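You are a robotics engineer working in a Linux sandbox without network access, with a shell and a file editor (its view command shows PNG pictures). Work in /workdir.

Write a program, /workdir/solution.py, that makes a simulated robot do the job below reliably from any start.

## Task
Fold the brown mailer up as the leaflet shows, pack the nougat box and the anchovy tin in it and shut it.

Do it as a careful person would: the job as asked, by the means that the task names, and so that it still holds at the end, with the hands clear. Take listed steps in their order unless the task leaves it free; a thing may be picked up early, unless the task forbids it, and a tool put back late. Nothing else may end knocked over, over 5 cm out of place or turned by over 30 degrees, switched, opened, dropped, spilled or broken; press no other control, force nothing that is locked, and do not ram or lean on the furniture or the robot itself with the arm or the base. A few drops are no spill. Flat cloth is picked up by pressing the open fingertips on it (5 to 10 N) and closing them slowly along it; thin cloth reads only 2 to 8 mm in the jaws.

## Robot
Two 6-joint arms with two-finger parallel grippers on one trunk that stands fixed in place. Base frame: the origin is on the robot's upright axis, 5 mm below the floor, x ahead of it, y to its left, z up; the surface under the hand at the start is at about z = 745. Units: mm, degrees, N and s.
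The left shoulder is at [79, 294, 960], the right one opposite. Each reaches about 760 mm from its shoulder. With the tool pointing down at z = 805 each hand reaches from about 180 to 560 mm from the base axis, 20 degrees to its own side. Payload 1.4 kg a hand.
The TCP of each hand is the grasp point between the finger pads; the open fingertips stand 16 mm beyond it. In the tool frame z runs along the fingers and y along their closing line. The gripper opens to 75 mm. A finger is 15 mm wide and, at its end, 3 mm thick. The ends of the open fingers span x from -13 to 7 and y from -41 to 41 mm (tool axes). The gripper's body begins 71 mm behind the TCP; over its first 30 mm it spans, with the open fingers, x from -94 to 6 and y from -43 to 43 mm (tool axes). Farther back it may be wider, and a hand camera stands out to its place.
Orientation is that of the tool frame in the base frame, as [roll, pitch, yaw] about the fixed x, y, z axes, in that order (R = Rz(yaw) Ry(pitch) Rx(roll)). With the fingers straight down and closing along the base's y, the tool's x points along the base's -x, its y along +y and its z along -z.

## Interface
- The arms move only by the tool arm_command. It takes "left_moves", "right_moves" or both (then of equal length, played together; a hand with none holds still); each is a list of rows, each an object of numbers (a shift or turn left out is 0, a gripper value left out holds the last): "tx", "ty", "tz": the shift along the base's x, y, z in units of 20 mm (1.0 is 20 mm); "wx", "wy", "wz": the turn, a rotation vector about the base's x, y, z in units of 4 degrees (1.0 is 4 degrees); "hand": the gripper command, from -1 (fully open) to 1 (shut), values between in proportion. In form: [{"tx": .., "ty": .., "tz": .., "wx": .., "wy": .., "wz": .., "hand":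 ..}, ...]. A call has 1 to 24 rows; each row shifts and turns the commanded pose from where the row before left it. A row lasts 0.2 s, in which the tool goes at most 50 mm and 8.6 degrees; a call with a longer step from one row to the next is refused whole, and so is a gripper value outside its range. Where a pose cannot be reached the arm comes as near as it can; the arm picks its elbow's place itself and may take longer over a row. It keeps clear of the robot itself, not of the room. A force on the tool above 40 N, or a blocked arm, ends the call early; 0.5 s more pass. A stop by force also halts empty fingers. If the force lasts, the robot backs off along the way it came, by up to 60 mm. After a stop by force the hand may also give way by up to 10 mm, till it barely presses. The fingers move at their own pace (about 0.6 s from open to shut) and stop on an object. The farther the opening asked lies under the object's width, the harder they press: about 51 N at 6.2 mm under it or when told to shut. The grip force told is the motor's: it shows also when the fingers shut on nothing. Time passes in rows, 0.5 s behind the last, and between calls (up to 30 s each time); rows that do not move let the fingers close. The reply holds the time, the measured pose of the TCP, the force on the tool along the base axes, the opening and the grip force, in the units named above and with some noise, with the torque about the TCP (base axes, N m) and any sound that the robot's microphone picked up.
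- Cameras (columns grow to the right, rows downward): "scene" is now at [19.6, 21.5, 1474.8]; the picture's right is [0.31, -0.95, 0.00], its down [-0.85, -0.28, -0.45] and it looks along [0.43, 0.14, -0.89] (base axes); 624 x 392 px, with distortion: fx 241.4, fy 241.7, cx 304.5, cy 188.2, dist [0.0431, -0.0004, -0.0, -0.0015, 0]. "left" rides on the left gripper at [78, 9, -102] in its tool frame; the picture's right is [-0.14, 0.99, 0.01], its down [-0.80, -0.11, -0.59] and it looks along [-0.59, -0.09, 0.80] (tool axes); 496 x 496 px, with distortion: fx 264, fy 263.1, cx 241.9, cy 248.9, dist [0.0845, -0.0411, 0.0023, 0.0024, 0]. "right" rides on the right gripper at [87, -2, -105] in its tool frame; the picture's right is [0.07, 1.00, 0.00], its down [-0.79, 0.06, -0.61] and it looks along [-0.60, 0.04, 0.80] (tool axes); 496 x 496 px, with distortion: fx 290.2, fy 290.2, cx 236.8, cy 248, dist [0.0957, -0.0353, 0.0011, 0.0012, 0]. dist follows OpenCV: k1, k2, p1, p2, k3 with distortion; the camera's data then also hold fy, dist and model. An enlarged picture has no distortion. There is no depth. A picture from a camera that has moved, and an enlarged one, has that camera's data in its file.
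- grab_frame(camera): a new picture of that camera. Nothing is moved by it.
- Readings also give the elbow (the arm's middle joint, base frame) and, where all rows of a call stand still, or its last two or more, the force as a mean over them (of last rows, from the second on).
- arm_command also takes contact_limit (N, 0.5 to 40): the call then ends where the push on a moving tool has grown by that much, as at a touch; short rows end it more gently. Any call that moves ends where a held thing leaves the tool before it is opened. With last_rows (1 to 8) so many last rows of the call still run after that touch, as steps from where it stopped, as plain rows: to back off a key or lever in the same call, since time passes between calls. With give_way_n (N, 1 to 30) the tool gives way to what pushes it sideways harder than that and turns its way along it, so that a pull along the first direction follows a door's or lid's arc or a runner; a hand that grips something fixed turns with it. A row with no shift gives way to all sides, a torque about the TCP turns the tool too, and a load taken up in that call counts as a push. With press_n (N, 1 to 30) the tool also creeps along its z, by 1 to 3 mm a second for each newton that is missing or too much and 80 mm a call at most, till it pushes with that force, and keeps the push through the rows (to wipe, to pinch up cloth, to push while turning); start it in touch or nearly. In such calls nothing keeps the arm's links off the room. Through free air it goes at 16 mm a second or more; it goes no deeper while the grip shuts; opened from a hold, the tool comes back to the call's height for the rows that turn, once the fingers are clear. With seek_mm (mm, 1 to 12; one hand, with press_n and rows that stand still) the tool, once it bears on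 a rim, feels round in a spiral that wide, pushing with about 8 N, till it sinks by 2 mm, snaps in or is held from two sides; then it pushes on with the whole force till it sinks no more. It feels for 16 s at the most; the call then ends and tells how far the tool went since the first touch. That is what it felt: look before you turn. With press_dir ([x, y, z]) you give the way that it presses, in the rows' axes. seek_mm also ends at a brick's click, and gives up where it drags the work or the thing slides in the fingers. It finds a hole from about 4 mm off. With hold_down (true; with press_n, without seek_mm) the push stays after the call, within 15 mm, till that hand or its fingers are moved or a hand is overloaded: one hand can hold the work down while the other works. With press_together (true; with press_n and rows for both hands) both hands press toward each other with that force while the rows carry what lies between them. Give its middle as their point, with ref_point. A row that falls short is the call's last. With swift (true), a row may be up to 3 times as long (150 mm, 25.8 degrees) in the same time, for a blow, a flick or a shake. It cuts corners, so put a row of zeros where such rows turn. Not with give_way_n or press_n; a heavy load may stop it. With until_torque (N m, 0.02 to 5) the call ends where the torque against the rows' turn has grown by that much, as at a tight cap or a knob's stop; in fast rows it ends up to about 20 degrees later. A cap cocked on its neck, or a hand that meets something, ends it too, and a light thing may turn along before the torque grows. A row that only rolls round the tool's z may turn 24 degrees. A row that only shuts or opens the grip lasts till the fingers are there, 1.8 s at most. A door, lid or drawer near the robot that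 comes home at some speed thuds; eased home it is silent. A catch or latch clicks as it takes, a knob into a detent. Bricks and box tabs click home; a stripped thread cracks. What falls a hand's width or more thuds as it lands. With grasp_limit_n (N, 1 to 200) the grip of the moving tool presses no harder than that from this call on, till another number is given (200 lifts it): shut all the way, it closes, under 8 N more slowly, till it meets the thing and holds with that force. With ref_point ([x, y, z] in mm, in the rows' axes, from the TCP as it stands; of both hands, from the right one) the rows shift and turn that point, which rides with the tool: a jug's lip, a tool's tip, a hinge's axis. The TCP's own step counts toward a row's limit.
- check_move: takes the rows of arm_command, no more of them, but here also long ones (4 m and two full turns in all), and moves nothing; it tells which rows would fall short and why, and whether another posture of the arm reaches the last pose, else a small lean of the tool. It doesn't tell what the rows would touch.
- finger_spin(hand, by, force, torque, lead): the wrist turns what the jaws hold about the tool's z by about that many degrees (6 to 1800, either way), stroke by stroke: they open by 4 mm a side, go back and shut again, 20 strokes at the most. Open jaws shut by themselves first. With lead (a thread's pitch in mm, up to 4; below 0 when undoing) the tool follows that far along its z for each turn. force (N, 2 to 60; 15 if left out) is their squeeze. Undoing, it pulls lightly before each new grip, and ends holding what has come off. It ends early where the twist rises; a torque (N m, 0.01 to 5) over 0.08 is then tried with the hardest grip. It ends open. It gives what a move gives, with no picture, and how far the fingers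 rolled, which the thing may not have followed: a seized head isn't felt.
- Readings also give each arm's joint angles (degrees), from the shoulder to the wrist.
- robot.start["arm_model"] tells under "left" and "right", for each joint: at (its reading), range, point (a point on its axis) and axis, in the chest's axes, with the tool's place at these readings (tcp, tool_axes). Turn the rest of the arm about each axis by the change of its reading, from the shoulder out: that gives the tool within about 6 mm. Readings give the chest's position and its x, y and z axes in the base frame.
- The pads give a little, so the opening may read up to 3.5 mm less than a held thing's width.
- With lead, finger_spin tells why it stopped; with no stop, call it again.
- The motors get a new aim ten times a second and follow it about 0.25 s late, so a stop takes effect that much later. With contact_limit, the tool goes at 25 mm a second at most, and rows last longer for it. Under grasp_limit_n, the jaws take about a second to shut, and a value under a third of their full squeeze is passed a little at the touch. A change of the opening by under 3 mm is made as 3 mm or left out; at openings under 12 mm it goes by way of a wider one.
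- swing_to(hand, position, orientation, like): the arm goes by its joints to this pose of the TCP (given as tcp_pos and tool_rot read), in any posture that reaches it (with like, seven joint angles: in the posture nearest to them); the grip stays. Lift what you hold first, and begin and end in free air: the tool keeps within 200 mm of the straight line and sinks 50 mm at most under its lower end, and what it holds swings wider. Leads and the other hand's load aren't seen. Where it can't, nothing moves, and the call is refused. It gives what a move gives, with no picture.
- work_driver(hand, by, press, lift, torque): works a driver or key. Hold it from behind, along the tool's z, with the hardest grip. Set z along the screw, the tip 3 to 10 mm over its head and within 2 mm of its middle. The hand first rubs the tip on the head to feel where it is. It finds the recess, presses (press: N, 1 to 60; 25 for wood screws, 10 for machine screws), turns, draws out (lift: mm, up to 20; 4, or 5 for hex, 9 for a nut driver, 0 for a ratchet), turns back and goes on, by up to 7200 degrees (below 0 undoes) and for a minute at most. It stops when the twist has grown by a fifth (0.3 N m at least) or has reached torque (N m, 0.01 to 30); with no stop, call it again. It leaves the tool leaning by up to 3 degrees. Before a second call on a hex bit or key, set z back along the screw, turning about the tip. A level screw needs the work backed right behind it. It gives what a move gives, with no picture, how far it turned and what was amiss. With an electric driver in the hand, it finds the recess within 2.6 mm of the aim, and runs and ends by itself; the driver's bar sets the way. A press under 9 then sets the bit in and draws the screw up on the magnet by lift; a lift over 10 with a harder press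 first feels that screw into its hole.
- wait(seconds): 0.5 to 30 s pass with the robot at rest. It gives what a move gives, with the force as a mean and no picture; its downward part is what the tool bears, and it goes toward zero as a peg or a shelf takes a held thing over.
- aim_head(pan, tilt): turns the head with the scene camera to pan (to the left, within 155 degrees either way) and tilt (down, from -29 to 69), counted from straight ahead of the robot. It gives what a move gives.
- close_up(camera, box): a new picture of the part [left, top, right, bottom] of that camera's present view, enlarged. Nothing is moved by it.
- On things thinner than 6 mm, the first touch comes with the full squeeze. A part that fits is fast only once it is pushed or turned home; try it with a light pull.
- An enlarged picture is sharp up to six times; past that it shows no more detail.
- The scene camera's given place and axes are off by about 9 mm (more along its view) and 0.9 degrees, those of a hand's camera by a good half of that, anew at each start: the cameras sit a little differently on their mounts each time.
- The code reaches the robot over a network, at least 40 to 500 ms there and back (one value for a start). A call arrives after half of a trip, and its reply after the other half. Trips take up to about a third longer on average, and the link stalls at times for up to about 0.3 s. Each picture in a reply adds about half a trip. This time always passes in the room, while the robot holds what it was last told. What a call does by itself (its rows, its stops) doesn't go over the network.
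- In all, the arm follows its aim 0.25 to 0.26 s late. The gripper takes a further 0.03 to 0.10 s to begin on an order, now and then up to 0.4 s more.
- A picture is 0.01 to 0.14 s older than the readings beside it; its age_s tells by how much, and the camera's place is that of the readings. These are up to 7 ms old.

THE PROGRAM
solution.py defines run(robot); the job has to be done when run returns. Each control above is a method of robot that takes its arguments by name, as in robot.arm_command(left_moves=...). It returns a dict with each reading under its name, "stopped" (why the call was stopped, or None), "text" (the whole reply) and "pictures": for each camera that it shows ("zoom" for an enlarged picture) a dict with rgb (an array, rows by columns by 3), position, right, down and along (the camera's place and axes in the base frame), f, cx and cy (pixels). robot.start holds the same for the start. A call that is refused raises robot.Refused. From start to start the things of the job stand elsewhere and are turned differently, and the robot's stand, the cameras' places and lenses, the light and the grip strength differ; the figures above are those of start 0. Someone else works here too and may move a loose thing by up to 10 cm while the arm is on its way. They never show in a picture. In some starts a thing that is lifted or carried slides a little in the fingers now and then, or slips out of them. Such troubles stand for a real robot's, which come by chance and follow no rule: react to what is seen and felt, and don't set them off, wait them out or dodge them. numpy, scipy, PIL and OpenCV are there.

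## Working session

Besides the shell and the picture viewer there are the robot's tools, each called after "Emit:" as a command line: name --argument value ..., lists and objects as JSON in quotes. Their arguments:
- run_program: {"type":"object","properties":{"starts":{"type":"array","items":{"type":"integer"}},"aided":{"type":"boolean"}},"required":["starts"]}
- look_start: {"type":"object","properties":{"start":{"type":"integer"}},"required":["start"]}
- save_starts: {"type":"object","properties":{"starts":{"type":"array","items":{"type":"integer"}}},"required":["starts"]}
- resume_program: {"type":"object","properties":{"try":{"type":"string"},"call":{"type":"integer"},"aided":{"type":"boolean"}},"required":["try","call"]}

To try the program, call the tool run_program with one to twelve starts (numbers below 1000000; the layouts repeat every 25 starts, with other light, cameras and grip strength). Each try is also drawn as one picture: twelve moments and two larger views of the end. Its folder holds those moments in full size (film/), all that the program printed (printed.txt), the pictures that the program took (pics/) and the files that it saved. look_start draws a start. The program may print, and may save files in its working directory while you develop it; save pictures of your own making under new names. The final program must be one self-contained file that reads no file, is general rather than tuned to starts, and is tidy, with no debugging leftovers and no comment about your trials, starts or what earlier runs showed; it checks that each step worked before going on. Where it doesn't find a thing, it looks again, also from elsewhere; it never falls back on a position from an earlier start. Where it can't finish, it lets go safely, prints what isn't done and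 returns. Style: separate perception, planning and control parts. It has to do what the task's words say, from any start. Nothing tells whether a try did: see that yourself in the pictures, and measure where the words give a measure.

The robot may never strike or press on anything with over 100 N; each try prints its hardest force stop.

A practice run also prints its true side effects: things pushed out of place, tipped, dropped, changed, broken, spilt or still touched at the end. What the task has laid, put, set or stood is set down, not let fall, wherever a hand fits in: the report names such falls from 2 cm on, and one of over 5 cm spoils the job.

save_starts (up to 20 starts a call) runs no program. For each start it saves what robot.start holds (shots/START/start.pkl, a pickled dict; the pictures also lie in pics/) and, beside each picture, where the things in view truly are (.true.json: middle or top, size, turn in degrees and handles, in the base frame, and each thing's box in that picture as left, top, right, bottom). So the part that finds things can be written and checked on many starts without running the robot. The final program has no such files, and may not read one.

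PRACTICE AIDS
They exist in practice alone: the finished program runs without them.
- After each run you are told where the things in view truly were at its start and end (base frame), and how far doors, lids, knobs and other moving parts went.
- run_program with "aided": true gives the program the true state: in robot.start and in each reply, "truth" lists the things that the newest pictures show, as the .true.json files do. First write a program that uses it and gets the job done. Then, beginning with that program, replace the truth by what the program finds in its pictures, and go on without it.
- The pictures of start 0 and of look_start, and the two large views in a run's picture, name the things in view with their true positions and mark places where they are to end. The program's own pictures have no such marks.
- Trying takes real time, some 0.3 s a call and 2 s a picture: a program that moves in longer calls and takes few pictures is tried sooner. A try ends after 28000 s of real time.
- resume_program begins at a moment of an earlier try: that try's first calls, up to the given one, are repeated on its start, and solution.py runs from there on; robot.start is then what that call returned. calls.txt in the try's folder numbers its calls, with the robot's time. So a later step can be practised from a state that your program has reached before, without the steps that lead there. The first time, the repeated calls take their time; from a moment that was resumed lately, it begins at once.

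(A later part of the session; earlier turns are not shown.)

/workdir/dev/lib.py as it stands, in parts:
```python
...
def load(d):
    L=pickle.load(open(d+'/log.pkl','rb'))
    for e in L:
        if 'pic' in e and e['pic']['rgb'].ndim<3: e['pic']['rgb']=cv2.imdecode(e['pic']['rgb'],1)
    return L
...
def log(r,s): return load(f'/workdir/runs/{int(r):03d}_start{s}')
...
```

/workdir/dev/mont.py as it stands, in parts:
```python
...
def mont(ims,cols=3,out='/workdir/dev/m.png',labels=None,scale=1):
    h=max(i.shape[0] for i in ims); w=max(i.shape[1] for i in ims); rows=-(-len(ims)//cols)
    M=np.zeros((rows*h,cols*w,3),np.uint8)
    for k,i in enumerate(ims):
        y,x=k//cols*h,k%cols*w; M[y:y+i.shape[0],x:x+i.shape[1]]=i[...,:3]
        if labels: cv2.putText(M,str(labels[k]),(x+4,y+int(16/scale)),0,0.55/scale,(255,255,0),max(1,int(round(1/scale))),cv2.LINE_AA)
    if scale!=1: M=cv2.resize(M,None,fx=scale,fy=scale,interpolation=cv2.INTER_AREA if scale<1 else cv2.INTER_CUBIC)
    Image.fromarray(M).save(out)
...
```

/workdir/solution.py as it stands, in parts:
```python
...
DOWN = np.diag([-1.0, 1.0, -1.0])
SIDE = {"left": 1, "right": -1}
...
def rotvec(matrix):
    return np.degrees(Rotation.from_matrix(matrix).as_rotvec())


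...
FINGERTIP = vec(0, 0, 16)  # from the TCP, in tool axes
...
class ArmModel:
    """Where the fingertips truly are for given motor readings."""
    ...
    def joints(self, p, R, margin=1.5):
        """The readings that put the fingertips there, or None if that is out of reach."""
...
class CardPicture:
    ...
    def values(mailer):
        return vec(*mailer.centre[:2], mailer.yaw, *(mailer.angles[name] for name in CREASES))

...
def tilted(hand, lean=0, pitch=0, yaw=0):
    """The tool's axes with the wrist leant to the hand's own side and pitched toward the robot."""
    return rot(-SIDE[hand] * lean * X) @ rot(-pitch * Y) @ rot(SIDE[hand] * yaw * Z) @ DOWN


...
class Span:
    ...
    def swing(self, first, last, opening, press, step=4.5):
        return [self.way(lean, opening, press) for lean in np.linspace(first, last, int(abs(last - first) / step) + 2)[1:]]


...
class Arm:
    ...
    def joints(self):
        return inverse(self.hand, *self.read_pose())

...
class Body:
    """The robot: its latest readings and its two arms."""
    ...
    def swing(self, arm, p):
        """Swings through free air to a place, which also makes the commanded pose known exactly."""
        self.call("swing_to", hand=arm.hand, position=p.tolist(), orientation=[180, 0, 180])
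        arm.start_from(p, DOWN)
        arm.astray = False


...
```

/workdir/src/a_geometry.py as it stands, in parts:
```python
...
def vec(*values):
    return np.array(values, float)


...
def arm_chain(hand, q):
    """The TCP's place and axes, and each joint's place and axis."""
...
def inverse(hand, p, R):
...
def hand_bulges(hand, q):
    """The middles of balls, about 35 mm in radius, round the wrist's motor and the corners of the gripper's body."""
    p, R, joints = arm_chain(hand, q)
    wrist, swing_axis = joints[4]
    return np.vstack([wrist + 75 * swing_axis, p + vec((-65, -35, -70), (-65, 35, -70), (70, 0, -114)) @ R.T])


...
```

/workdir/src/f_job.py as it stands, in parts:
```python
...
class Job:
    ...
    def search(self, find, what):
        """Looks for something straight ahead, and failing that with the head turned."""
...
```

View /workdir/dev/m.png

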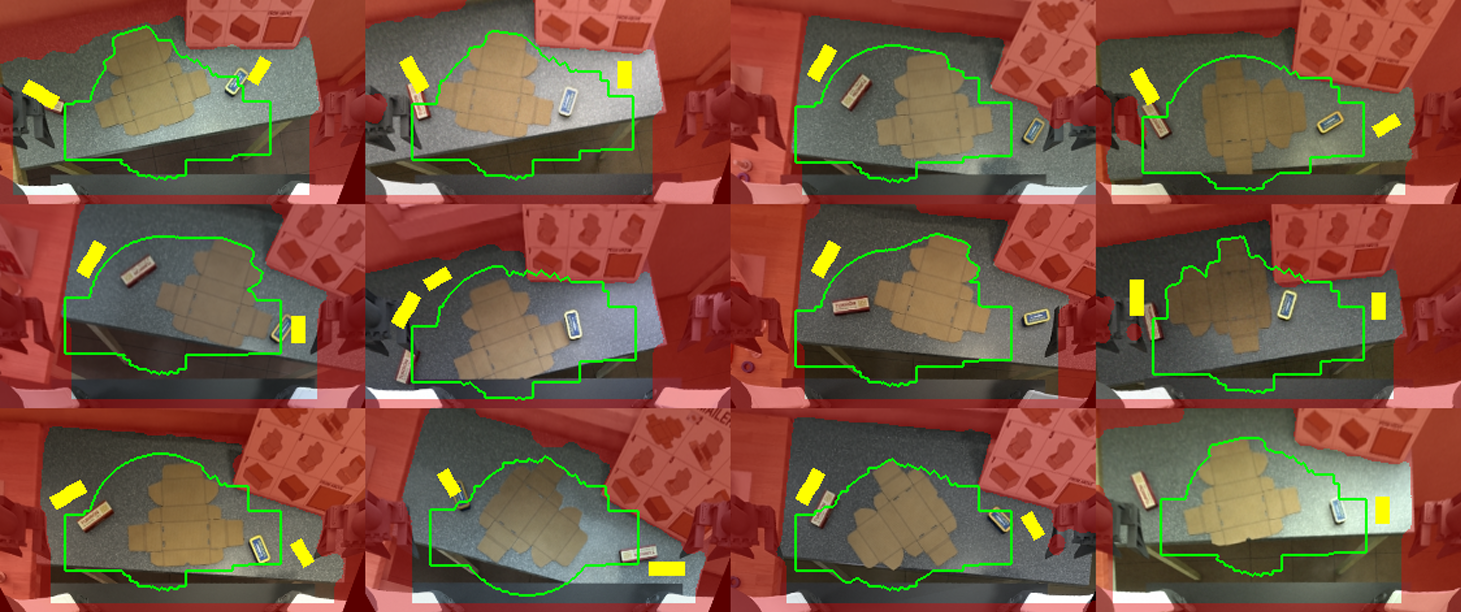

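Emit:
run_program --starts '[26,29]' --aided true

```text
start 26: the program ran to its end; ended at 346 s after 254 calls; force stops 0; side effects: none; picture: runs/057_start26/film.png
truly, at the start (base frame, mm): brown mailer middle [480.0, 114.0, 744.0], turned -72.0 degrees; nougat box middle [461.0, 516.0, 751.0], turned -109.0 degrees; brown mailer inside top [484.0, 115.0, 745.0], turned -72.0 degrees; anchovy tin middle [535.0, -206.0, 752.0], turned -36.0 degrees; brown mailer left front ear middle [366.0, 197.0, 744.0], turned to -0.0 degrees (shut 90.0, open 0.0); brown mailer left inner wall middle [421.0, 296.0, 744.0], turned to 0.0 degrees (shut 90.0, open 0.0); brown mailer left wall top middle [432.0, 264.0, 744.0], turned to 0.0 degrees (shut 90.0, open 0.0); brown mailer left outer wall middle [442.0, 232.0, 744.0], turned to -0.0 degrees (shut 90.0, open 0.0); brown mailer front wall middle [400.0, 88.0, 744.0], turned to 0.0 degrees (shut 90.0, open 0.0); brown mailer left back ear middle [524.0, 248.0, 744.0], turned to 0.0 degrees (shut 90.0, open 0.0); brown mailer back wall middle [560.0, 140.0, 744.0], turned to -0.0 degrees (shut 90.0, open 0.0); brown mailer right front ear middle [435.0, -20.0, 744.0], turned to -0.0 degrees (shut 90.0, open 0.0); brown mailer left lid wing middle [608.0, 265.0, 744.0], turned to 0.0 degrees (shut 90.0, open 0.0); brown mailer right outer wall middle [518.0, -4.0, 744.0], turned to -0.0 degrees (shut 90.0, open 0.0); brown mailer lid middle [639.0, 165.0, 744.0], turned to -0.0 degrees (shut 90.0, open 0.0); brown mailer right back ear middle [594.0, 31.0, 744.0], turned to -0.0 degrees (shut 90.0, open 0.0)
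truly, at the end (base frame, mm): brown mailer middle [415.0, 85.0, 744.0], turned -5.0 degrees; nougat box middle [499.0, 549.0, 751.0], turned -120.0 degrees; brown mailer inside top [416.0, 89.0, 745.0], turned -5.0 degrees; anchovy tin middle [579.0, -306.0, 752.0], turned -30.0 degrees; brown mailer left lid wing middle [327.0, 262.0, 744.0], turned to 0.1 degrees (shut 90.0, open 0.0); brown mailer tuck flap middle [438.0, 331.0, 744.0], turned to -0.0 degrees (shut 90.0, open 0.0); brown mailer left back ear middle [310.0, 178.0, 744.0], turned to 0.0 degrees (shut 90.0, open 0.0); brown mailer lid middle [431.0, 252.0, 744.0], turned to 0.0 degrees (shut 90.0, open 0.0); brown mailer back wall middle [423.0, 169.0, 744.0], turned to -0.0 degrees (shut 90.0, open 0.0); brown mailer left front ear middle [294.0, 13.0, 744.0], turned to 0.0 degrees (shut 90.0, open 0.0); brown mailer left wall top middle [258.0, 100.0, 744.0], turned to 0.0 degrees (shut 90.0, open 0.0); brown mailer left outer wall middle [292.0, 97.0, 744.0], turned to -0.0 degrees (shut 90.0, open 0.0); brown mailer left inner wall middle [225.0, 103.0, 744.0], turned to 0.0 degrees (shut 90.0, open 0.0); brown mailer front wall middle [407.0, 1.0, 744.0], turned to 0.0 degrees (shut 90.0, open 0.0); brown mailer right lid wing middle [535.0, 242.0, 744.0], turned to 0.0 degrees (shut 90.0, open 0.0); brown mailer right back ear middle [536.0, 157.0, 744.0], turned to 0.1 degrees (shut 90.0, open 0.0)
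truly, parts that move: brown mailer left front ear turns from 90 (shut) to 0 (open) degrees: -0 at the start, -0 to -0 on the way, 0 at the end; brown mailer left inner wall turns from 90 (shut) to 0 (open) degrees: 0 at the start, 0 to 0 on the way, 0 at the end; brown mailer left wall top turns from 90 (shut) to 0 (open) degrees: 0 at the start, 0 to 0 on the way, 0 at the end; brown mailer left outer wall turns from 90 (shut) to 0 (open) degrees: -0 at the start, -0 to -0 on the way, -0 at the end; brown mailer front wall turns from 90 (shut) to 0 (open) degrees: 0 at the start, 0 to 0 on the way, 0 at the end; brown mailer left back ear turns from 90 (shut) to 0 (open) degrees: 0 at the start, 0 to 0 on the way, 0 at the end; brown mailer back wall turns from 90 (shut) to 0 (open) degrees: -0 at the start, -0 to -0 on the way, -0 at the end; brown mailer right front ear turns from 90 (shut) to 0 (open) degrees: -0 at the start, -0 to -0 on the way, 0 at the end

start 29: the program ran to its end; ended at 497 s after 373 calls; force stops 0; side effects: none; picture: runs/057_start29/film.png
truly, at the start (base frame, mm): brown mailer middle [405.0, 170.0, 734.0], turned -174.0 degrees; nougat box middle [393.0, 462.0, 741.0], turned 31.0 degrees; brown mailer inside top [406.0, 166.0, 736.0], turned -174.0 degrees; anchovy tin middle [382.0, -194.0, 743.0], turned 121.0 degrees; brown mailer right lid wing middle [320.0, -8.0, 734.0], turned to 0.0 degrees (shut 90.0, open 0.0); brown mailer right back ear middle [301.0, 76.0, 734.0], turned to 0.0 degrees (shut 90.0, open 0.0); brown mailer right front ear middle [284.0, 241.0, 734.0], turned to -0.0 degrees (shut 90.0, open 0.0); brown mailer right wall top middle [249.0, 154.0, 734.0], turned to -0.0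 degrees (shut 90.0, open 0.0); brown mailer right outer wall middle [282.0, 157.0, 734.0], turned to -0.0 degrees (shut 90.0, open 0.0); brown mailer right inner wall middle [215.0, 150.0, 734.0], turned to -0.0 degrees (shut 90.0, open 0.0); brown mailer lid middle [423.0, 4.0, 734.0], turned to -0.0 degrees (shut 90.0, open 0.0); brown mailer back wall middle [415.0, 86.0, 734.0], turned to -0.0 degrees (shut 90.0, open 0.0); brown mailer front wall middle [396.0, 254.0, 734.0], turned to 0.0 degrees (shut 90.0, open 0.0); brown mailer tuck flap middle [432.0, -75.0, 734.0], turned to -0.0 degrees (shut 90.0, open 0.0); brown mailer left lid wing middle [527.0, 15.0, 734.0], turned to 0.0 degrees (shut 90.0, open 0.0); brown mailer left front ear middle [510.0, 265.0, 734.0], turned to -0.0 degrees (shut 90.0, open 0.0)
truly, at the end (base frame, mm): brown mailer middle [443.0, 173.0, 734.0], turned -115.0 degrees; nougat box middle [531.0, 517.0, 741.0], turned 31.0 degrees; brown mailer inside top [446.0, 172.0, 736.0], turned -115.0 degrees; anchovy tin middle [385.0, -411.0, 743.0], turned 119.0 degrees; brown mailer left front ear middle [416.0, 312.0, 734.0], turned to 0.0 degrees (shut 90.0, open 0.0); brown mailer front wall middle [367.0, 209.0, 734.0], turned to 0.0 degrees (shut 90.0, open 0.0); brown mailer left outer wall middle [496.0, 285.0, 734.0], turned to 0.0 degrees (shut 90.0, open 0.0); brown mailer left wall top middle [510.0, 316.0, 734.0], turned to -0.0 degrees (shut 90.0, open 0.0); brown mailer left inner wall middle [525.0, 346.0, 734.0], turned to 0.0 degrees (shut 90.0, open 0.0); brown mailer right inner wall middle [361.0, 1.0, 734.0], turned to -0.0 degrees (shut 90.0, open 0.0); brown mailer right front ear middle [319.0, 106.0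, 734.0], turned to 0.0 degrees (shut 90.0, open 0.0); brown mailer right wall top middle [375.0, 31.0, 734.0], turned to 0.0 degrees (shut 90.0, open 0.0); brown mailer left back ear middle [566.0, 240.0, 734.0], turned to 0.0 degrees (shut 90.0, open 0.0); mailer leaflet middle [637.0, -276.0, 865.0], turned -100.0 degrees; brown mailer back wall middle [519.0, 137.0, 734.0], turned to -0.0 degrees (shut 90.0, open 0.0); brown mailer right outer wall middle [389.0, 61.0, 734.0], turned to -0.0 degrees (shut 90.0, open 0.0)
truly, parts that move: brown mailer right lid wing turns from 90 (shut) to 0 (open) degrees: 0 at the start, 0 to 0 on the way, 0 at the end; brown mailer right back ear turns from 90 (shut) to 0 (open) degrees: 0 at the start, 0 to 0.1 on the way, 0.1 at the end; brown mailer right front ear turns from 90 (shut) to 0 (open) degrees: -0 at the start, -0 to -0 on the way, 0 at the end; brown mailer right wall top turns from 90 (shut) to 0 (open) degrees: -0 at the start, -0 to -0 on the way, 0 at the end; brown mailer right outer wall turns from 90 (shut) to 0 (open) degrees: -0 at the start, -0 to -0 on the way, -0 at the end; brown mailer right inner wall turns from 90 (shut) to 0 (open) degrees: -0 at the start, -0 to -0 on the way, -0 at the end; brown mailer lid turns from 90 (shut) to 0 (open) degrees: -0 at the start, -0 to -0 on the way, 0 at the end; brown mailer back wall turns from 90 (shut) to 0 (open) degrees: -0 at the start, -0 to -0 on the way, -0 at the end
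```

```bash
cd /workdir && tail -n 60 runs/057*/out.txt
```

```text
==> runs/057_start26/out.txt <==
== 0 find the mailer and calibrate the arms on it #0 t0 cpu0
cal left [0.4 0.5 0.3 0.1 0.6 0.5 0.6 0.7 0.7 0.3 0.5 0.3] [-0.1 -0.9 -0.1 -1.1 -0.9  1.5] [ 4.7 -3.1  1.5]
LOOK #45 t58 q0.97 485 106 -73 (+5 -8 -1 -1)
cal right [0.6 0.7 0.3 0.2 0.5 0.6 0.4 0.6 0.7 0.6 0.5 0.5] [-0.6 -0.5  0.  -0.7 -0.   1.7] [ 0.3 -3.2  0.5]
LOOK #84 t114 q0.97 485 106 -73 (+5 -8 -1 -1)
== 1 make room for the work #85 t117 cpu7
stations [array([415. ,  80. , 742.1]), array([420. ,  30. , 742.1]), array([415. ,  10. , 742.1])]
SAW #98 nou [467.1 509.6 740.6] 71 -> ([-0.7, 3.5], 0) c0.62 true ([461.0, 516.0, 751.0], -109.0, 0) left p15 [71 60] w12
. picked #100 t138 l e[-1 -1 -2] F[0 0 0] w49.0 | 480 114 -72
. carried #102 t141 l e[-2 -2 -2] F[0 0 0] w49.0 | 480 114 -72
. placed #114 t150 l e[2 0 1] F[0 0 0] w49.0 | 480 114 -72
SAW #117 nou [500. 545. 740.6] 60 -> ([3.8, 3.9], -1) c0.71 true ([499.0, 549.0, 751.0], -120.0, 0)
LOOK #119 t160 q0.97 482 109 -73 (+2 -5 -2 -1)
SAW #122 anc [533.6 -209.1 740.6] 144 -> ([-1.1, -2.8], 0) c0.58 true ([535.0, -206.0, 752.0], -36.0, 0) right p15 [324 330] w13
. picked #124 t172 r e[0 0 -1] F[0 0 0] w47.0 | 480 114 -72
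. carried #126 t175 r e[-3 -3 0] F[0 0 0] w47.0 | 480 114 -72
. placed #138 t185 r e[0 0 2] F[0 0 0] w47.0 | 480 114 -72
SAW #141 anc [575. -310. 740.6] 150 -> ([1.7, -2.2], -1) c0.59 true ([579.0, -306.0, 752.0], -30.0, 0)
LOOK #143 t194 q0.97 482 109 -73 (+2 -5 -2 -1)
== 2 lay the blank straight #144 t196 cpu11
. drag #159 t213 l e[0 1 3] F[-3 -2 -7] w0.0
. drag #159 t213 r e[1 -2 2] F[-3 0 -7] w0.0
LOOK #161 t219 q1.00 428 83 -71 (+2 -4 -2 +0)
. drag #182 t242 l e[0 1 4] F[-4 -2 -7] w0.0
. drag #182 t242 r e[0 2 2] F[2 2 -7] w0.0
LOOK #184 t247 q1.00 417 89 -28 (+4 -3 -2 -1)
. drag #199 t265 l e[-1 1 3] F[-6 -2 -7] w0.0
. drag #199 t265 r e[2 -1 2] F[4 2 -7] w0.0
LOOK #201 t270 q1.00 417 84 -10 (+4 -4 -2 -1) fw=-2(0) bw=-3(-0)
. drag #212 t284 l e[-1 3 3] F[-3 -2 -7] w0.0
. drag #212 t284 r e[3 -2 2] F[4 0 -7] w0.0
LOOK #214 t289 q1.00 418 84 -9 (+4 -3 -2 -1)
. drag #225 t303 l e[1 2 3] F[-3 -1 -7] w0.0
. drag #225 t303 r e[2 -1 2] F[5 -1 -7] w0.0
LOOK #227 t308 q1.00 418 83 -8 (+3 -4 -2 -0)
. drag #238 t321 l e[-2 3 3] F[-3 -1 -7] w0.0
. drag #238 t321 r e[0 -1 2] F[5 -1 -7] w0.0
LOOK #240 t326 q1.00 419 83 -8 (+4 -4 -2 -0)
. drag #251 t340 l e[-6 1 2] F[-4 -1 -7] w0.0
. drag #251 t340 r e[0 -2 2] F[4 0 -7] w0.0
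LOOK #253 t345 q1.00 419 82 -6 (+4 -3 -2 -1)
DONE

==> runs/057_start29/out.txt <==
cal left [0.5 0.2 0.3 0.4 1.1 0.6 0.4 0.7 0.4 0.6 0.6 0.3] [-0.4 -0.2  0.3 -0.6 -0.3  0.7] [-7.4  8.5  2.4]
LOOK #45 t60 q0.98 399 174 -174 (-6 +4 +1 -0) riw=4
cal right [0.8 0.3 0.5 0.4 0.5 0.4 0.6 0.8 0.5 0.4 0.7 0.6] [-1.3 -0.4  0.5 -1.1  2.4 -0.6] [-9.8  2.1  1.4]
LOOK #84 t116 q0.98 399 174 -174 (-6 +4 +1 -0)
== 1 make room for the work #85 t119 cpu7
stations [array([365. , 150. , 732.6]), array([410. ,  50. , 732.6]), array([405. ,  10. , 732.6])]
SAW #97 nou [397.9 460. 731.1] 30 -> ([-2.0, 4.2], 0) c0.76 true ([393.0, 462.0, 741.0], 31.0, 0) left p15 [30 30] w13
. picked #99 t138 l e[-3 -1 -1] F[0 0 0] w48.6 | 405 170 -174
. carried #101 t142 l e[-2 -3 -2] F[0 0 0] w48.6 | 405 170 -174
. placed #113 t151 l e[2 1 2] F[0 0 0] w48.6 | 405 170 -174
SAW #116 nou [530. 515. 731.1] 30 -> ([6.4, 3.2], 0) c0.78 true ([531.0, 517.0, 741.0], 31.0, 0)
LOOK #118 t161 q1.00 407 169 -174 (+2 -1 -1 -0)
SAW #121 anc [381.4 -195.5 731.1] 120 -> ([-52.0, 10.7], -1) c0.50 true ([324.0, -173.0, 743.0], 121.0, 0) right p15 [300 300] w12
SAW #130 anc [323.6 -173.2 731.1] 120 -> ([0.2, -0.8], 1) c0.58 true ([324.0, -173.0, 743.0], 121.0, 0) right p15 [300 300] w12
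. picked #132 t192 r e[-1 0 -1] F[0 0 0] w45.9 | 405 170 -174
. carried #134 t197 r e[0 -1 -2] F[0 0 0] w45.9 | 405 170 -174
. placed #146 t206 r e[-1 0 1] F[0 0 0] w45.9 | 405 170 -174
SAW #149 anc [380. -415. 731.1] 120 -> ([-0.2, -1.1], -1) c0.59 true ([385.0, -411.0, 743.0], 119.0, 0)
LOOK #151 t215 q1.00 407 169 -174 (+2 -1 -1 -0)
== 2 lay the blank straight #152 t216 cpu11
. drag #164 t231 l e[1 1 1] F[-3 -1 -7] w0.0
. drag #164 t231 r e[1 -2 1] F[-3 -1 -7] w0.0
LOOK #166 t236 q1.00 378 154 -174 (+2 -1 -1 -0)
NOTE 184 ["left hand out of reach, approached as far as the arm can: row 1 (row 1: the arm would meet the robot's body; short by 5.0 mm and 0.0 degrees)"] ['drag', 'drag']
NOTE 185 ["left hand out of reach, approached as far as the arm can: row 1 (row 1: the arm would meet the robot's body; short by 6.0 mm and 1.0 degrees)"] ['drag', 'drag']
NOTE 186 ["left hand out of reach, approached as far as the arm can: row 1 (row 1: the arm would meet the robot's body; short by 6.0 mm and 1.0 degrees)"] ['drag', 'drag']
. drag #187 t260 l e[9 2 1] F[-6 -1 -7] w0.0
. drag #187 t260 r e[-3 -1 1] F[5 2 -7] w0.0
LOOK #190 t266 q1.00 380 155 -172 (+2 -1 -1 -1)
. drag #211 t289 l e[4 2 2] F[-4 -2 -7] w0.0
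. drag #211 t289 r e[-1 1 1] F[4 2 -7] w0.0
LOOK #213 t295 q1.00 379 157 -168 (+2 -1 -1 -1)
NOTE 231 ["left hand out of reach, approached as far as the arm can: row 2 (row 2: the arm would meet the robot's body; short by 4.0 mm and 0.0 degrees)"] ['drag', 'drag']
NOTE 233 ["left hand out of reach, approached as far as the arm can: row 1 (row 1: the arm would meet the robot's body; short by 3.0 mm and 1.0 degrees)"] ['drag', 'drag']
. drag #234 t319 l e[5 3 2] F[-5 -2 -7] w0.0
. drag #234 t319 r e[-1 1 1] F[4 2 -7] w0.0
LOOK #237 t325 q1.00 376 158 -163 (+2 -1 -1 -1)
NOTE 255 ["left hand out of reach, approached as far as the arm can: row 2 (row 2: the arm would meet the robot's body; short by 3.0 mm and 0.0 degrees)"] ['drag', 'drag']
. drag #258 t349 l e[5 2 1] F[-4 -2 -7] w0.0
. drag #258 t349 r e[1 0 1] F[4 2 -7] w0.0
LOOK #261 t355 q1.00 372 160 -156 (+2 -1 -1 -1)
. drag #282 t378 l e[3 1 1] F[-3 -1 -7] w0.0
. drag #282 t378 r e[-1 0 1] F[4 2 -7] w0.0
LOOK #284 t384 q1.00 353 174 -130 (+3 -1 -1 -0) fw=2(0)
NOTE 285 ["right hand out of reach, approached as far as the arm can: row 16 (row 16: the arm would meet the robot's body; short by 5.0 mm and 0.0 degrees)"] ['drag', 'drag']
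NOTE 286 ["right hand out of reach, approached as far as the arm can: row 1 (row 1: the arm would meet the robot's body; short by 5.0 mm and 0.0 degrees)"] ['drag', 'drag']
. drag #306 t408 l e[1 -2 16] F[-1 -1 -7] w0.0
. drag #306 t408 r e[-1 1 40] F[1 0 -7] w0.0
LOOK #309 t414 q1.00 352 174 -130 (+2 -1 -1 -0)
NOTE 311 ["right hand out of reach, approached as far as the arm can: row 5 (row 5: the arm would meet the robot's body; short by 12.0 mm and 2.0 degrees)"] ['drag', 'drag']
. drag #331 t438 l e[1 -1 21] F[-2 1 -7] w0.0
. drag #331 t438 r e[0 2 1] F[2 -1 -7] w0.0
LOOK #334 t445 q0.99 417 177 -117 (+1 -3 -1 -0)
. drag #347 t461 l e[0 1 17] F[-2 1 -7] w0.0
. drag #347 t461 r e[2 -1 1] F[-3 -1 -7] w0.0
LOOK #349 t466 q1.00 389 155 -120 (+1 -2 -1 +0)
. drag #371 t491 l e[1 -1 21] F[-2 1 -7] w0.0
. drag #371 t491 r e[-1 1 1] F[3 2 -7] w0.0
LOOK #373 t497 q1.00 443 171 -116 (+0 -2 -1 -1)
EXC Trouble('it did not take') ['lay_straight:1674', 'achieve:1557']
```

```bash
cd /workdir && cat > /tmp/a.py <<'E'
exec(open('/workdir/dev/lib.py').read())
L=log(57,29)
def q(e,h): return inverse(h,vec(*e[h+'_tcp_pos']),Rotation.from_euler('xyz',e[h+'_tool_rot'],degrees=True).as_matrix())
for i in (182,183,184,185,186,231,255,285,286,287,310,311,312):
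    e=L[i-1]; k=e['kw']; p=[x for x in L[:i-1] if 'time_s' in x][-1]
    print(i,len(k['left_moves']),round(e['time_s']-p['time_s'],1),e['left_tcp_pos'],q(e,'left'),e['right_tcp_pos'],q(e,'right'),e['stopped'])
print(L[284]['text'])
E
python3 /tmp/a.py; grep -h -o "row [0-9]*: [a-z' ]*[;)]" runs/*/out.txt | sed 's/row [0-9]*//' | sort | uniq -c
```

```text
182 2 1.0 [340.6, 238.1, 749.2] [ -2.7  21.9 144.1  -8.1 -14.8   8.3] [406.3, 52.9, 752.1] [ 42.7  47.7  94.3  11.2  -2.2 -43.9] None
183 2 1.0 [337.2, 237.3, 749.3] [ -2.8  21.4 145.2  -9.  -14.9   8.6] [412.3, 56.5, 752.6] [ 42.6  48.9  91.6  12.9  -2.1 -43.7] None
184 2 0.7 [336.5, 237.0, 748.9] [ -2.9  21.5 145.3  -9.  -14.9   8.7] [414.4, 57.6, 752.3] [ 42.5  49.4  90.7  13.4  -2.2 -43.6] None
185 2 0.8 [336.5, 237.0, 748.9] [ -2.9  21.5 145.3  -9.  -14.9   8.7] [414.5, 57.6, 752.2] [ 42.5  49.4  90.7  13.4  -2.2 -43.6] None
186 2 0.8 [336.5, 236.9, 748.9] [ -2.9  21.5 145.3  -9.  -14.9   8.7] [415.7, 57.8, 752.4] [ 42.4  49.5  90.5  13.3  -2.2 -43.6] None
231 2 1.0 [333.5, 239.8, 749.2] [ -2.2  21.2 145.3  -8.  -15.2   8.2] [417.8, 61.4, 752.7] [ 42.7  49.6  90.5  12.2  -2.5 -43.7] None
255 2 1.0 [333.5, 239.9, 749.1] [ -2.2  21.3 145.2  -7.8 -15.3   8. ] [420.1, 61.9, 752.8] [ 42.6  49.8  90.4  11.8  -2.6 -43.9] None
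285 17 4.2 [406.2, 257.1, 762.5] [  1.3  28.3 127.    3.6 -16.4   4.7] [300.0, 71.3, 789.9] [ 55.4  34.1 107.9  14.2  -7.8 -55.2] None
286 7 0.8 [406.8, 257.2, 760.2] [  1.3  28.8 126.9   3.1 -16.4   4.6] [303.0, 75.3, 791.7] [ 55.4  34.1 107.8  13.   -7.8 -55.2] None
287 2 1.0 [380.2, 257.0, 752.8] [  1.3  28.8 128.5   6.6 -16.4   4.6] [325.4, 69.0, 793.9] [ 54.3  34.1 107.9  11.1 -12.4 -55.2] None
310 16 4.2 [426.2, 251.3, 788.1] [  1.1  25.1 125.5   3.7 -18.2   5.4] [306.9, 74.8, 763.6] [ 55.1  38.6 107.6   9.3  -8.2 -54.8] None
311 7 1.5 [422.1, 251.2, 769.5] [  1.1  28.2 126.4   0.6 -18.2   5.5] [309.7, 79.0, 754.2] [ 55.1  40.3 108.    6.   -8.2 -54.9] None
312 2 1.0 [382.6, 253.5, 758.1] [  1.2  28.2 128.1   7.4 -17.3   5.5] [317.4, 77.2, 754.5] [ 54.8  40.3 108.    5.2  -9.8 -54.8] None
time_s: 388.0
left_tcp_pos: [406.2, 257.1, 762.5]
left_tool_rot: [-161.9, 19.8, -174.0]
left_ft_force: [-0.4, -0.1, 1.9]
left_torque: [0.1, 0.07, -0.05]
left_grip_width: 0.0
left_grip_force: 40.0
left_joint angles: [-1.3, 28.2, 0.0, 126.9, 3.7, 73.6, 4.6]
left_elbow: [205.1, 302.9, 1193.1]
right_tcp_pos: [300.0, 71.3, 789.9]
right_tool_rot: [163.9, 19.5, 175.8]
right_ft_force: [-0.2, 0.1, 2.6]
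right_torque: [-0.02, 0.09, 0.06]
right_grip_width: 0.0
right_grip_force: 39.7
right_joint angles: [55.4, 34.0, 0.0, 107.9, 14.2, 97.8, 55.1]
right_elbow: [155.1, -162.0, 1179.2]
right hand out of reach, approached as far as the arm can: row 16 (row 16: the arm would meet the robot's body; short by 5.0 mm and 0.0 degrees)
left joints allow a turn about the tool's z of: [130.0, -110.0]
right joints allow a turn about the tool's z of: [60.0, -180.0]
chest position: [-0.2, -0.1, 960.1]
chest axes: [[1.0, 0.0, 0.0], [0.0, 1.0, 0.0], [0.0, 0.0, 1.0]]
head pan, tilt: [5.1, 62.0]
      1 : the arm can't take that pose from this posture;
      8 : the arm would meet the other arm;
     14 : the arm would meet the robot's body;
```

View /workdir/runs/057_start29/film.png

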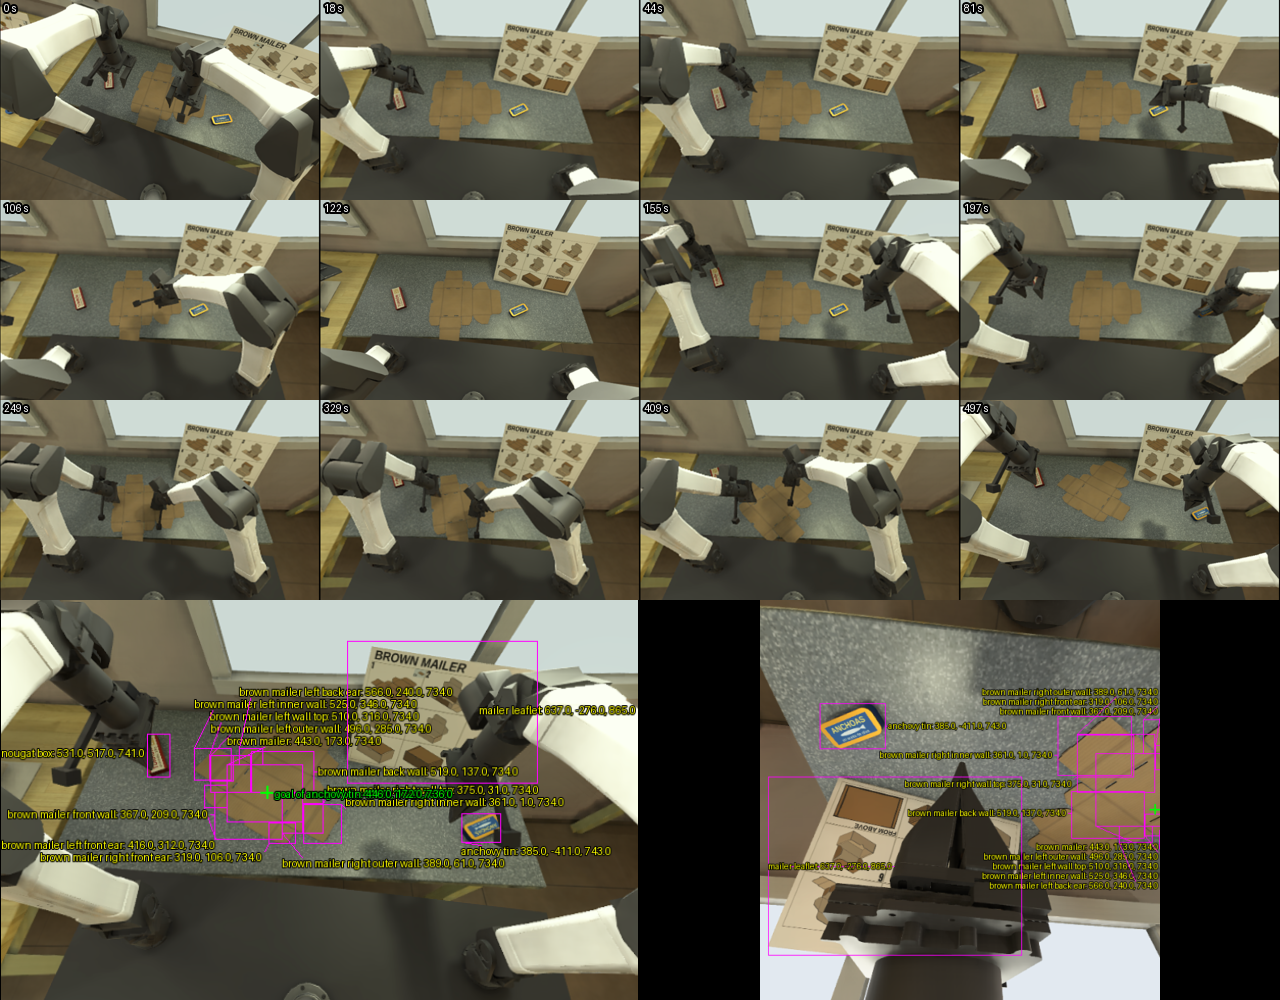

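```bash
cd /workdir && cat dev/feas.py dev/dry2.py; ls dev/exp
```

```text
exec(open('/workdir/dev/lib.py').read())
HAND=[(x,y,-88,19) for x in(-78,-54,-30,-6) for y in(-26,0,26)]+[(-44,0,z,30) for z in(-120,-150,-180)]+[(82,0,-130,20),(40,0,-130,10)]
H=np.array(HAND,float); RAD=np.r_[H[:,3],38,35,40]
def spheres(h,q):
    p,R,J=arm_chain(h,q); R4=rot([0,0,q[0]])@rot([0,q[1]+q[2]+q[3]-180,0])
    return np.vstack([p+(H[:,:3]+[0,0,16])@R.T,J[4][0]+R4@[73,0,-10],J[4][0]+R4@[30,0,0],J[3][0]])
class FB(Body):
    def __init__(s):
        s.readings={}
        for h in SIDE: s.put(h,READY[h],DOWN); s.readings[h+'_grip_width']=75; s.readings[h+'_grip_force']=0
        s.arms={h:Arm(s,h) for h in SIDE}; s.gap=99; s.margin=(99,); s.pts=[]
    def put(s,h,p,R): s.readings[h+'_tcp_pos']=p; s.readings[h+'_tool_rot']=Rotation.from_matrix(R).as_euler('xyz',degrees=True)
    def call(s,*a,**k): pass
    def move(s,plans,**k):
        for a,ways in plans.items():
            for w in ways:
                g=a.goal; p=g.p if w.p is None else w.p; a.aim=q=a.reach(p,g.R if w.R is None else w.R); s.put(a.hand,*forward(a.hand,q))
                if w.width is not None: s.readings[a.hand+'_grip_width']=max(55 if k.get('grasp_limit_n',99)<15 else 3,w.width)
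                m=np.minimum(q-JOINT_LOW,JOINT_HIGH-q)
                if w.speed<35: s.margin=min(s.margin,(m.min(),a.hand[0]+str(m.argmin())))
                s.pts.append(spheres(a.hand,q))
                if len(plans)==1: s.gap=min(s.gap,(np.linalg.norm(s.pts[-1][:,None]-spheres(OTHER[a.hand],s.arms[OTHER[a.hand]].aim),axis=2)-RAD[:,None]-RAD).min())
Job.note=Job.trace=lambda *a,**k:None
def mk(x,y,yaw,ang={}):
    j=Job.__new__(Job); j.body=FB(); j.left,j.right=j.body.arms['left'],j.body.arms['right']; j.mailer=Mailer(vec(x,y,742),yaw).folded(ang); return j
W={'front wall':88,'back wall':88,'lid':-35}
OPS={'A':[('p',{},lambda j:j.pry_up(j.left,'front wall',15,along=35)),('f',{},lambda j:(j.hold_base(j.left,(-30,38),35),j.push_front_wall())),('t',{},lambda j:j.pry_up(j.left,'tuck',26)),
  ('l',{'tuck':26},lambda j:(j.hold_base(j.right,(-20,-10),12),j.lift_lid())),('b',{'back wall':50},lambda j:(j.hold_base(j.right,(-20,-10),12),j.push_back_wall())),('s',W,lambda j:j.shift(j.mailer))],
 'B':[('s',W,lambda j:j.shift(j.mailer))]+[o for s in SIDE for o in[('e',{**W,**{n:-35 for n in PANELS if 'ear' in n}},lambda j,s=s:(j.hold_base(j.body.arms[OTHER[s]],(0,5),20,28),j.fold_ear(s,'front'),j.fold_ear(s,'back'))),('r',W,lambda j,s=s:j.roll_side(s)),('w',W,lambda j,s=s:(j.clamp_side(j.body.arms[OTHER[s]],-5,20,35),j.fold_wing(s)))]],
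 'C':[('s',W,lambda j:j.shift(j.mailer)),('t',W,lambda j:(j.hold_base(j.right,(0,-15),12),j.fold_tuck())),('c',{**W,'lid':-59,'tuck':67},lambda j:j.shut()),('R',W,lambda j:j.pack(j.right,(308,-323),109,0)),('L',W,lambda j:j.pack(j.left,(308,323),109,0))]}
def test(st,x,y,yaw):
    out=''
    for n,ang,f in OPS[st]:
        j=mk(x,y,yaw,ang)
        try:
            f(j); b=j.body
            if b.margin[0]<5: out+=n+b.margin[1][1]
            elif b.gap<4: out+=n+'g'
        except Trouble: out+=n+'!'
    return out or '.'
if __name__=='__main__':
    st=sys.argv[1]
    for yaw in eval(sys.argv[2]):
        Ys=eval(sys.argv[4]); print(st,'yaw',yaw,list(Ys))
        for x in eval(sys.argv[3]): print(x,' '.join('%-8s'%test(st,x,y,yaw) for y in Ys))
import sys,pickle,os,copy,numpy as np
from scipy.spatial.transform import Rotation as Rot
import traceback
HAND=[('rail',x,y,-88,19) for x in(-78,-54,-30,-6) for y in(-26,0,26)]+[('cyl',-44,0,z,30) for z in(-120,-150,-180)]+[('cam',82,0,-130,20),('cam',40,0,-130,10)]
class Fake:
    class Refused(Exception): pass
    def __init__(s,S,G): s.start=pickle.load(open(f'/workdir/shots/{S}/start.pkl','rb')); s.s=copy.copy(s.start); s.s['text']=''; s.s['stopped']=None; s.G=G; s.n=0
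    def put(s,h,p,R):
        s.s[h+'_tcp_pos']=list(p); s.s[h+'_tool_rot']=list(R.as_euler('xyz',degrees=True)); q=s.G['inverse'](h,np.array(p),R.as_matrix()); g=s.G['SIDE'][h]; s.s[h+'_joint angles']=[-g*q[0],q[1],0,q[2],q[3],90+g*q[4],g*q[5]]
    def arm_command(s,**k):
        worst=(99,)
        for i in range(max(len(k.get(h+'_moves',[])) for h in('left','right'))):
          if i: worst=min(worst,s.gap())
          for h in('left','right'):
            for r in k.get(h+'_moves',[])[i:i+1]:
                s.s[h+'_grip_width']=max(55 if k.get('grasp_limit_n',99)<15 else 3,37.5*(1-r.get('hand',1)))
                s.put(h,np.array(s.s[h+'_tcp_pos'])+[20*r.get(c,0) for c in('tx','ty','tz')],Rot.from_rotvec([4*r.get(c,0) for c in('wx','wy','wz')],degrees=True)*Rot.from_euler('xyz',s.s[h+'_tool_rot'],degrees=True))
        worst=min(worst,s.gap())
        if worst[0]<8: print('CLOSE %.0f %s'%worst,[f'{f.name}:{f.lineno}' for f in traceback.extract_stack() if 'solution' in f.filename][1:-3],file=sys.stderr)
        return copy.copy(s.s)
    def gap(s):
        G=s.G; S=[]
        for h in('left','right'):
            R=Rot.from_euler('xyz',s.s[h+'_tool_rot'],degrees=True).as_matrix(); p=np.array(s.s[h+'_tcp_pos']); q=G['inverse'](h,p,R); J=G['arm_chain'](h,q)[2]; R4=G['rot']([0,0,q[0]])@G['rot']([0,q[1]+q[2]+q[3]-180,0])
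            S.append(np.array([p+R@[x,y,z+16] for n,x,y,z,r in HAND]+[J[4][0]+R4@[73,0,-10],J[4][0]+R4@[30,0,0],J[3][0]]))
        r=np.array([a[4] for a in HAND]+[38,35,40]); n=[a[0] for a in HAND]+['motor','wrist','j4']; d=np.linalg.norm(S[0][:,None]-S[1][None],axis=2)-r[:,None]-r
        a,b=divmod(d.argmin(),len(r)); return d.min(),n[a]+'/'+n[b]
    def swing_to(s,hand,position,orientation,**k): s.put(hand,position,Rot.from_euler('xyz',orientation,degrees=True)); return copy.copy(s.s)
    def close_up(s,camera,box): return dict(pictures={'zoom':s.start['pictures'][camera]},text='')
    def __getattr__(s,n): return lambda **k: copy.copy(s.s)
sys.path.insert(0,'/workdir'); import solution; G=vars(solution); os.makedirs('/tmp/dry',exist_ok=True); os.chdir('/tmp/dry'); G['run'](Fake(int(sys.argv[1]),G)); print('dry done')
e1.py
e10.py
e11.py
e12.py
e2.py
e3.py
e4.py
e5.py
e6.py
e7.py
e8.py
e9.py
f1.py
f2.py
f3.py
f4.py
f5.py
f6.py
f7.py
f8.py
f9.py
g1.py
h1.py
h2.py
h3.py
h4.py
h5.py
h6.py
s1.py
```

```bash
cd /workdir && cat src/*.py > solution.py && cat >> solution.py <<'E'
import pickle,re
def run(robot):
    b=Body(robot); rng=np.random.default_rng(0); out=[]
    for a in b.arms.values(): b.swing(a,vec(215,400*SIDE[a.hand],960))
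    b.swing(b.arms['left'],vec(100,650,960)); p0=vec(420,-250,950); b.swing(b.arms['right'],p0); m=ArmModel('right')
    while len(out)<450:
        R=tilted('right',rng.uniform(-15,60),rng.uniform(0,45),rng.choice([0,0,0,-30,30,75])); p=vec(480,rng.uniform(-480,130),rng.choice([rng.uniform(745,830),rng.uniform(745,1050)]))
        if any(m.joints(p+R@FINGERTIP-k*X,R) is None for k in(0,60)): continue
        row=lambda s,w: dict(zip(("tx","ty","tz","wx","wy","wz"),map(float,(*s/20,*w/4))))
        t=robot.check_move(right_moves=[row(p-p0,rotvec(R@DOWN.T))]+[row(-12*X,0*X)]*23)['text']; out.append((p,R,t))
    pickle.dump(out,open('self.pkl','wb'))
E
python3 -c "import solution"
```

```text
(no output)
```

Emit:
run_program --starts '[26]' --aided true

```text
start 26: the program ran to its end; ended at 35 s after 454 calls; force stops 0; side effects: none; picture: runs/058_start26/film.png
truly, at the start (base frame, mm): brown mailer middle [480.0, 114.0, 744.0], turned -72.0 degrees; nougat box middle [461.0, 516.0, 751.0], turned -109.0 degrees; brown mailer inside top [484.0, 115.0, 745.0], turned -72.0 degrees; anchovy tin middle [535.0, -206.0, 752.0], turned -36.0 degrees; brown mailer left front ear middle [366.0, 197.0, 744.0], turned to -0.0 degrees (shut 90.0, open 0.0); brown mailer left inner wall middle [421.0, 296.0, 744.0], turned to 0.0 degrees (shut 90.0, open 0.0); brown mailer left wall top middle [432.0, 264.0, 744.0], turned to 0.0 degrees (shut 90.0, open 0.0); brown mailer left outer wall middle [442.0, 232.0, 744.0], turned to -0.0 degrees (shut 90.0, open 0.0); brown mailer front wall middle [400.0, 88.0, 744.0], turned to 0.0 degrees (shut 90.0, open 0.0); brown mailer left back ear middle [524.0, 248.0, 744.0], turned to 0.0 degrees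 (shut 90.0, open 0.0); brown mailer back wall middle [560.0, 140.0, 744.0], turned to -0.0 degrees (shut 90.0, open 0.0); brown mailer right front ear middle [435.0, -20.0, 744.0], turned to -0.0 degrees (shut 90.0, open 0.0); brown mailer left lid wing middle [608.0, 265.0, 744.0], turned to 0.0 degrees (shut 90.0, open 0.0); brown mailer right outer wall middle [518.0, -4.0, 744.0], turned to -0.0 degrees (shut 90.0, open 0.0); brown mailer lid middle [639.0, 165.0, 744.0], turned to -0.0 degrees (shut 90.0, open 0.0); brown mailer right back ear middle [594.0, 31.0, 744.0], turned to -0.0 degrees (shut 90.0, open 0.0)
truly, at the end (base frame, mm): brown mailer middle [480.0, 114.0, 744.0], turned -72.0 degrees; nougat box middle [461.0, 516.0, 751.0], turned -109.0 degrees; brown mailer inside top [484.0, 115.0, 745.0], turned -72.0 degrees; anchovy tin middle [535.0, -206.0, 752.0], turned -36.0 degrees; steel barrel middle [235.0, 754.0, 790.0], turned -127.0 degrees; brown mailer right inner wall middle [538.0, -68.0, 744.0], turned to 0.0 degrees (shut 90.0, open 0.0); brown mailer right front ear middle [435.0, -20.0, 744.0], turned to -0.0 degrees (shut 90.0, open 0.0); brown mailer right wall top middle [528.0, -36.0, 744.0], turned to -0.0 degrees (shut 90.0, open 0.0); brown mailer right outer wall middle [518.0, -4.0, 744.0], turned to -0.0 degrees (shut 90.0, open 0.0); mailer leaflet middle [774.0, -226.0, 875.0], turned -90.0 degrees; brown mailer right back ear middle [594.0, 31.0, 744.0], turned to -0.0 degrees (shut 90.0, open 0.0); brown mailer front wall middle [400.0, 88.0, 744.0], turned to 0.0 degrees (shut 90.0, open 0.0)
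truly, parts that move: brown mailer left front ear turns from 90 (shut) to 0 (open) degrees: -0 at the start, -0 to -0 on the way, -0 at the end; brown mailer left inner wall turns from 90 (shut) to 0 (open) degrees: 0 at the start, 0 to 0 on the way, 0 at the end; brown mailer left wall top turns from 90 (shut) to 0 (open) degrees: 0 at the start, 0 to 0 on the way, 0 at the end; brown mailer left outer wall turns from 90 (shut) to 0 (open) degrees: -0 at the start, -0 to -0 on the way, -0 at the end; brown mailer front wall turns from 90 (shut) to 0 (open) degrees: 0 at the start, 0 to 0 on the way, 0 at the end; brown mailer left back ear turns from 90 (shut) to 0 (open) degrees: 0 at the start, 0 to 0 on the way, 0 at the end; brown mailer back wall turns from 90 (shut) to 0 (open) degrees: -0 at the start, -0 to -0 on the way, -0 at the end; brown mailer right front ear turns from 90 (shut) to 0 (open) degrees: -0 at the start, -0 to -0 on the way, -0 at the end
```

```bash
cd /workdir && python3 -c "
import pickle
o=pickle.load(open('runs/058_start26/self.pkl','rb'))
for p,R,t in o[:4]: print(p,t[:700])"
```

```text
[ 480.         -469.91814233  814.12797033] every row is in reach
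[480.          90.39417851 745.83524255] right hand would fall short: row 19, 20, 21, 22, 23, 24 (row 19: the arm would meet the robot's body; short by 16.0 mm and 0.0 degrees; no clear posture reaches the last pose from here)
[ 480.         -404.18720134  802.00307525] every row is in reach
[480.         118.30955665 943.39007926] every row is in reach
```

```bash
cd /workdir && cat > /tmp/a.py <<'E'
exec(open('/workdir/dev/lib.py').read()); import re
o=pickle.load(open('runs/058_start26/self.pkl','rb')); B=[];OK=[]
for p,R,t in o:
    m=re.search(r"\(row (\d+): ([^;]*); short by ([\d.]+)",t); n=int(m[1]) if m else 25
    if m and 'body' in m[2] and n>1: B.append(inverse('right',p-(12*(n-1)-6)*X,R))
    if n>1: OK.append(inverse('right',p-12*(n-2)*X,R))
print(len(B))
def feat(q):
    p,R,J=arm_chain('right',q); return np.vstack([hand_bulges('right',q),J[4][0],J[3][0]])
F=np.array([feat(q) for q in B]); G=np.array([feat(q) for q in OK])
im=np.full((900,1500,3),255,'u1')
for k,i in enumerate((0,4,1)):
  for A,c in((G,(0,160,0)),(F,(255,0,0))):
    for f in A:
        P=f[i] if i!=1 else f[1+np.argmin(f[1:3,0])]
        cv2.circle(im,(int(500*k+P[0]+50),int(1200-P[2])-50),2,c,-1); cv2.circle(im,(int(500*k+P[0]+50),int(480-P[1]*.7)),2,c,-1)
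  for x in range(0,400,100): cv2.line(im,(500*k+x+50,0),(500*k+x+50,900),(200,200,200))
for z in range(800,1200,100): cv2.line(im,(0,1150-z),(1500,1150-z),(200,200,200))
mont([im],1,scale=.8)
E
python3 /tmp/a.py
```

```text
270
```

View /workdir/dev/m.png

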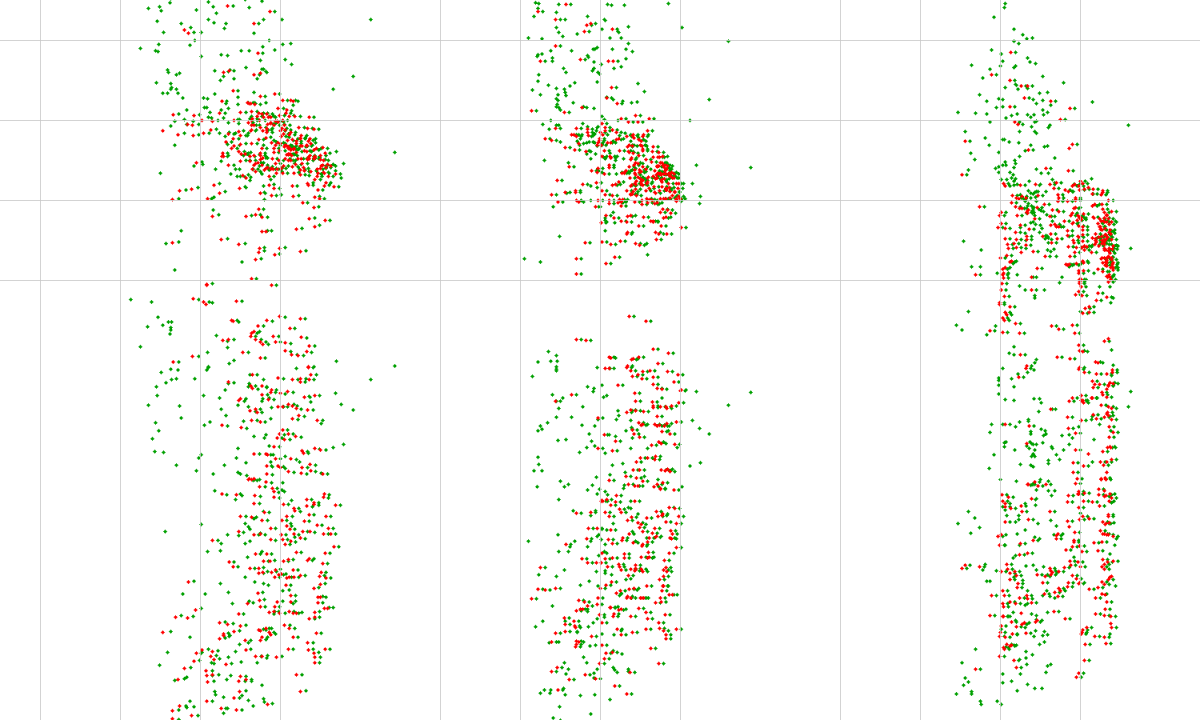

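```bash
cd /workdir && sed -i '/^im=/,$d' /tmp/a.py && cat >> /tmp/a.py <<'E'
def ch(qs):
    C=[arm_chain('right',q) for q in qs]; return np.array([c[0] for c in C]),np.array([c[1] for c in C]),np.array([c[2][4][0] for c in C]),np.array([c[2][3][0] for c in C])
CB,CO=ch(B),ch(OK)
def cl(x,C):
    p,R,w,j=C; P=np.stack([w,j,p+R@[x[0],x[1],x[2]],p+R@[x[0],-x[1],x[2]]],1); P[...,1]=abs(P[...,1])
    return np.linalg.norm(np.maximum(P-x[3:6],0),axis=2)-x[[6,7,8,8]]
f=least_squares(lambda x:np.r_[cl(x,CB).min(1),np.minimum(0,cl(x,CO).min(1))],vec(-65,35,-70,150,400,900,40,40,40),loss='soft_l1',f_scale=3)
print(f.x); c=cl(f.x,CB); print(np.percentile(c.min(1),[0,5,25,50,75,95,100]),np.bincount(c.argmin(1)),cl(f.x,CO).min(1).min())
E
python3 /tmp/a.py
```

```text
270
[ 17.9  39.7  -7.9 287.4 458.3 986.5  -0.   -0.    0. ]
[-0. -0. -0. -0. -0.  0.  0.] [ 40   0 195  35] -8.103195066072572e-11
```

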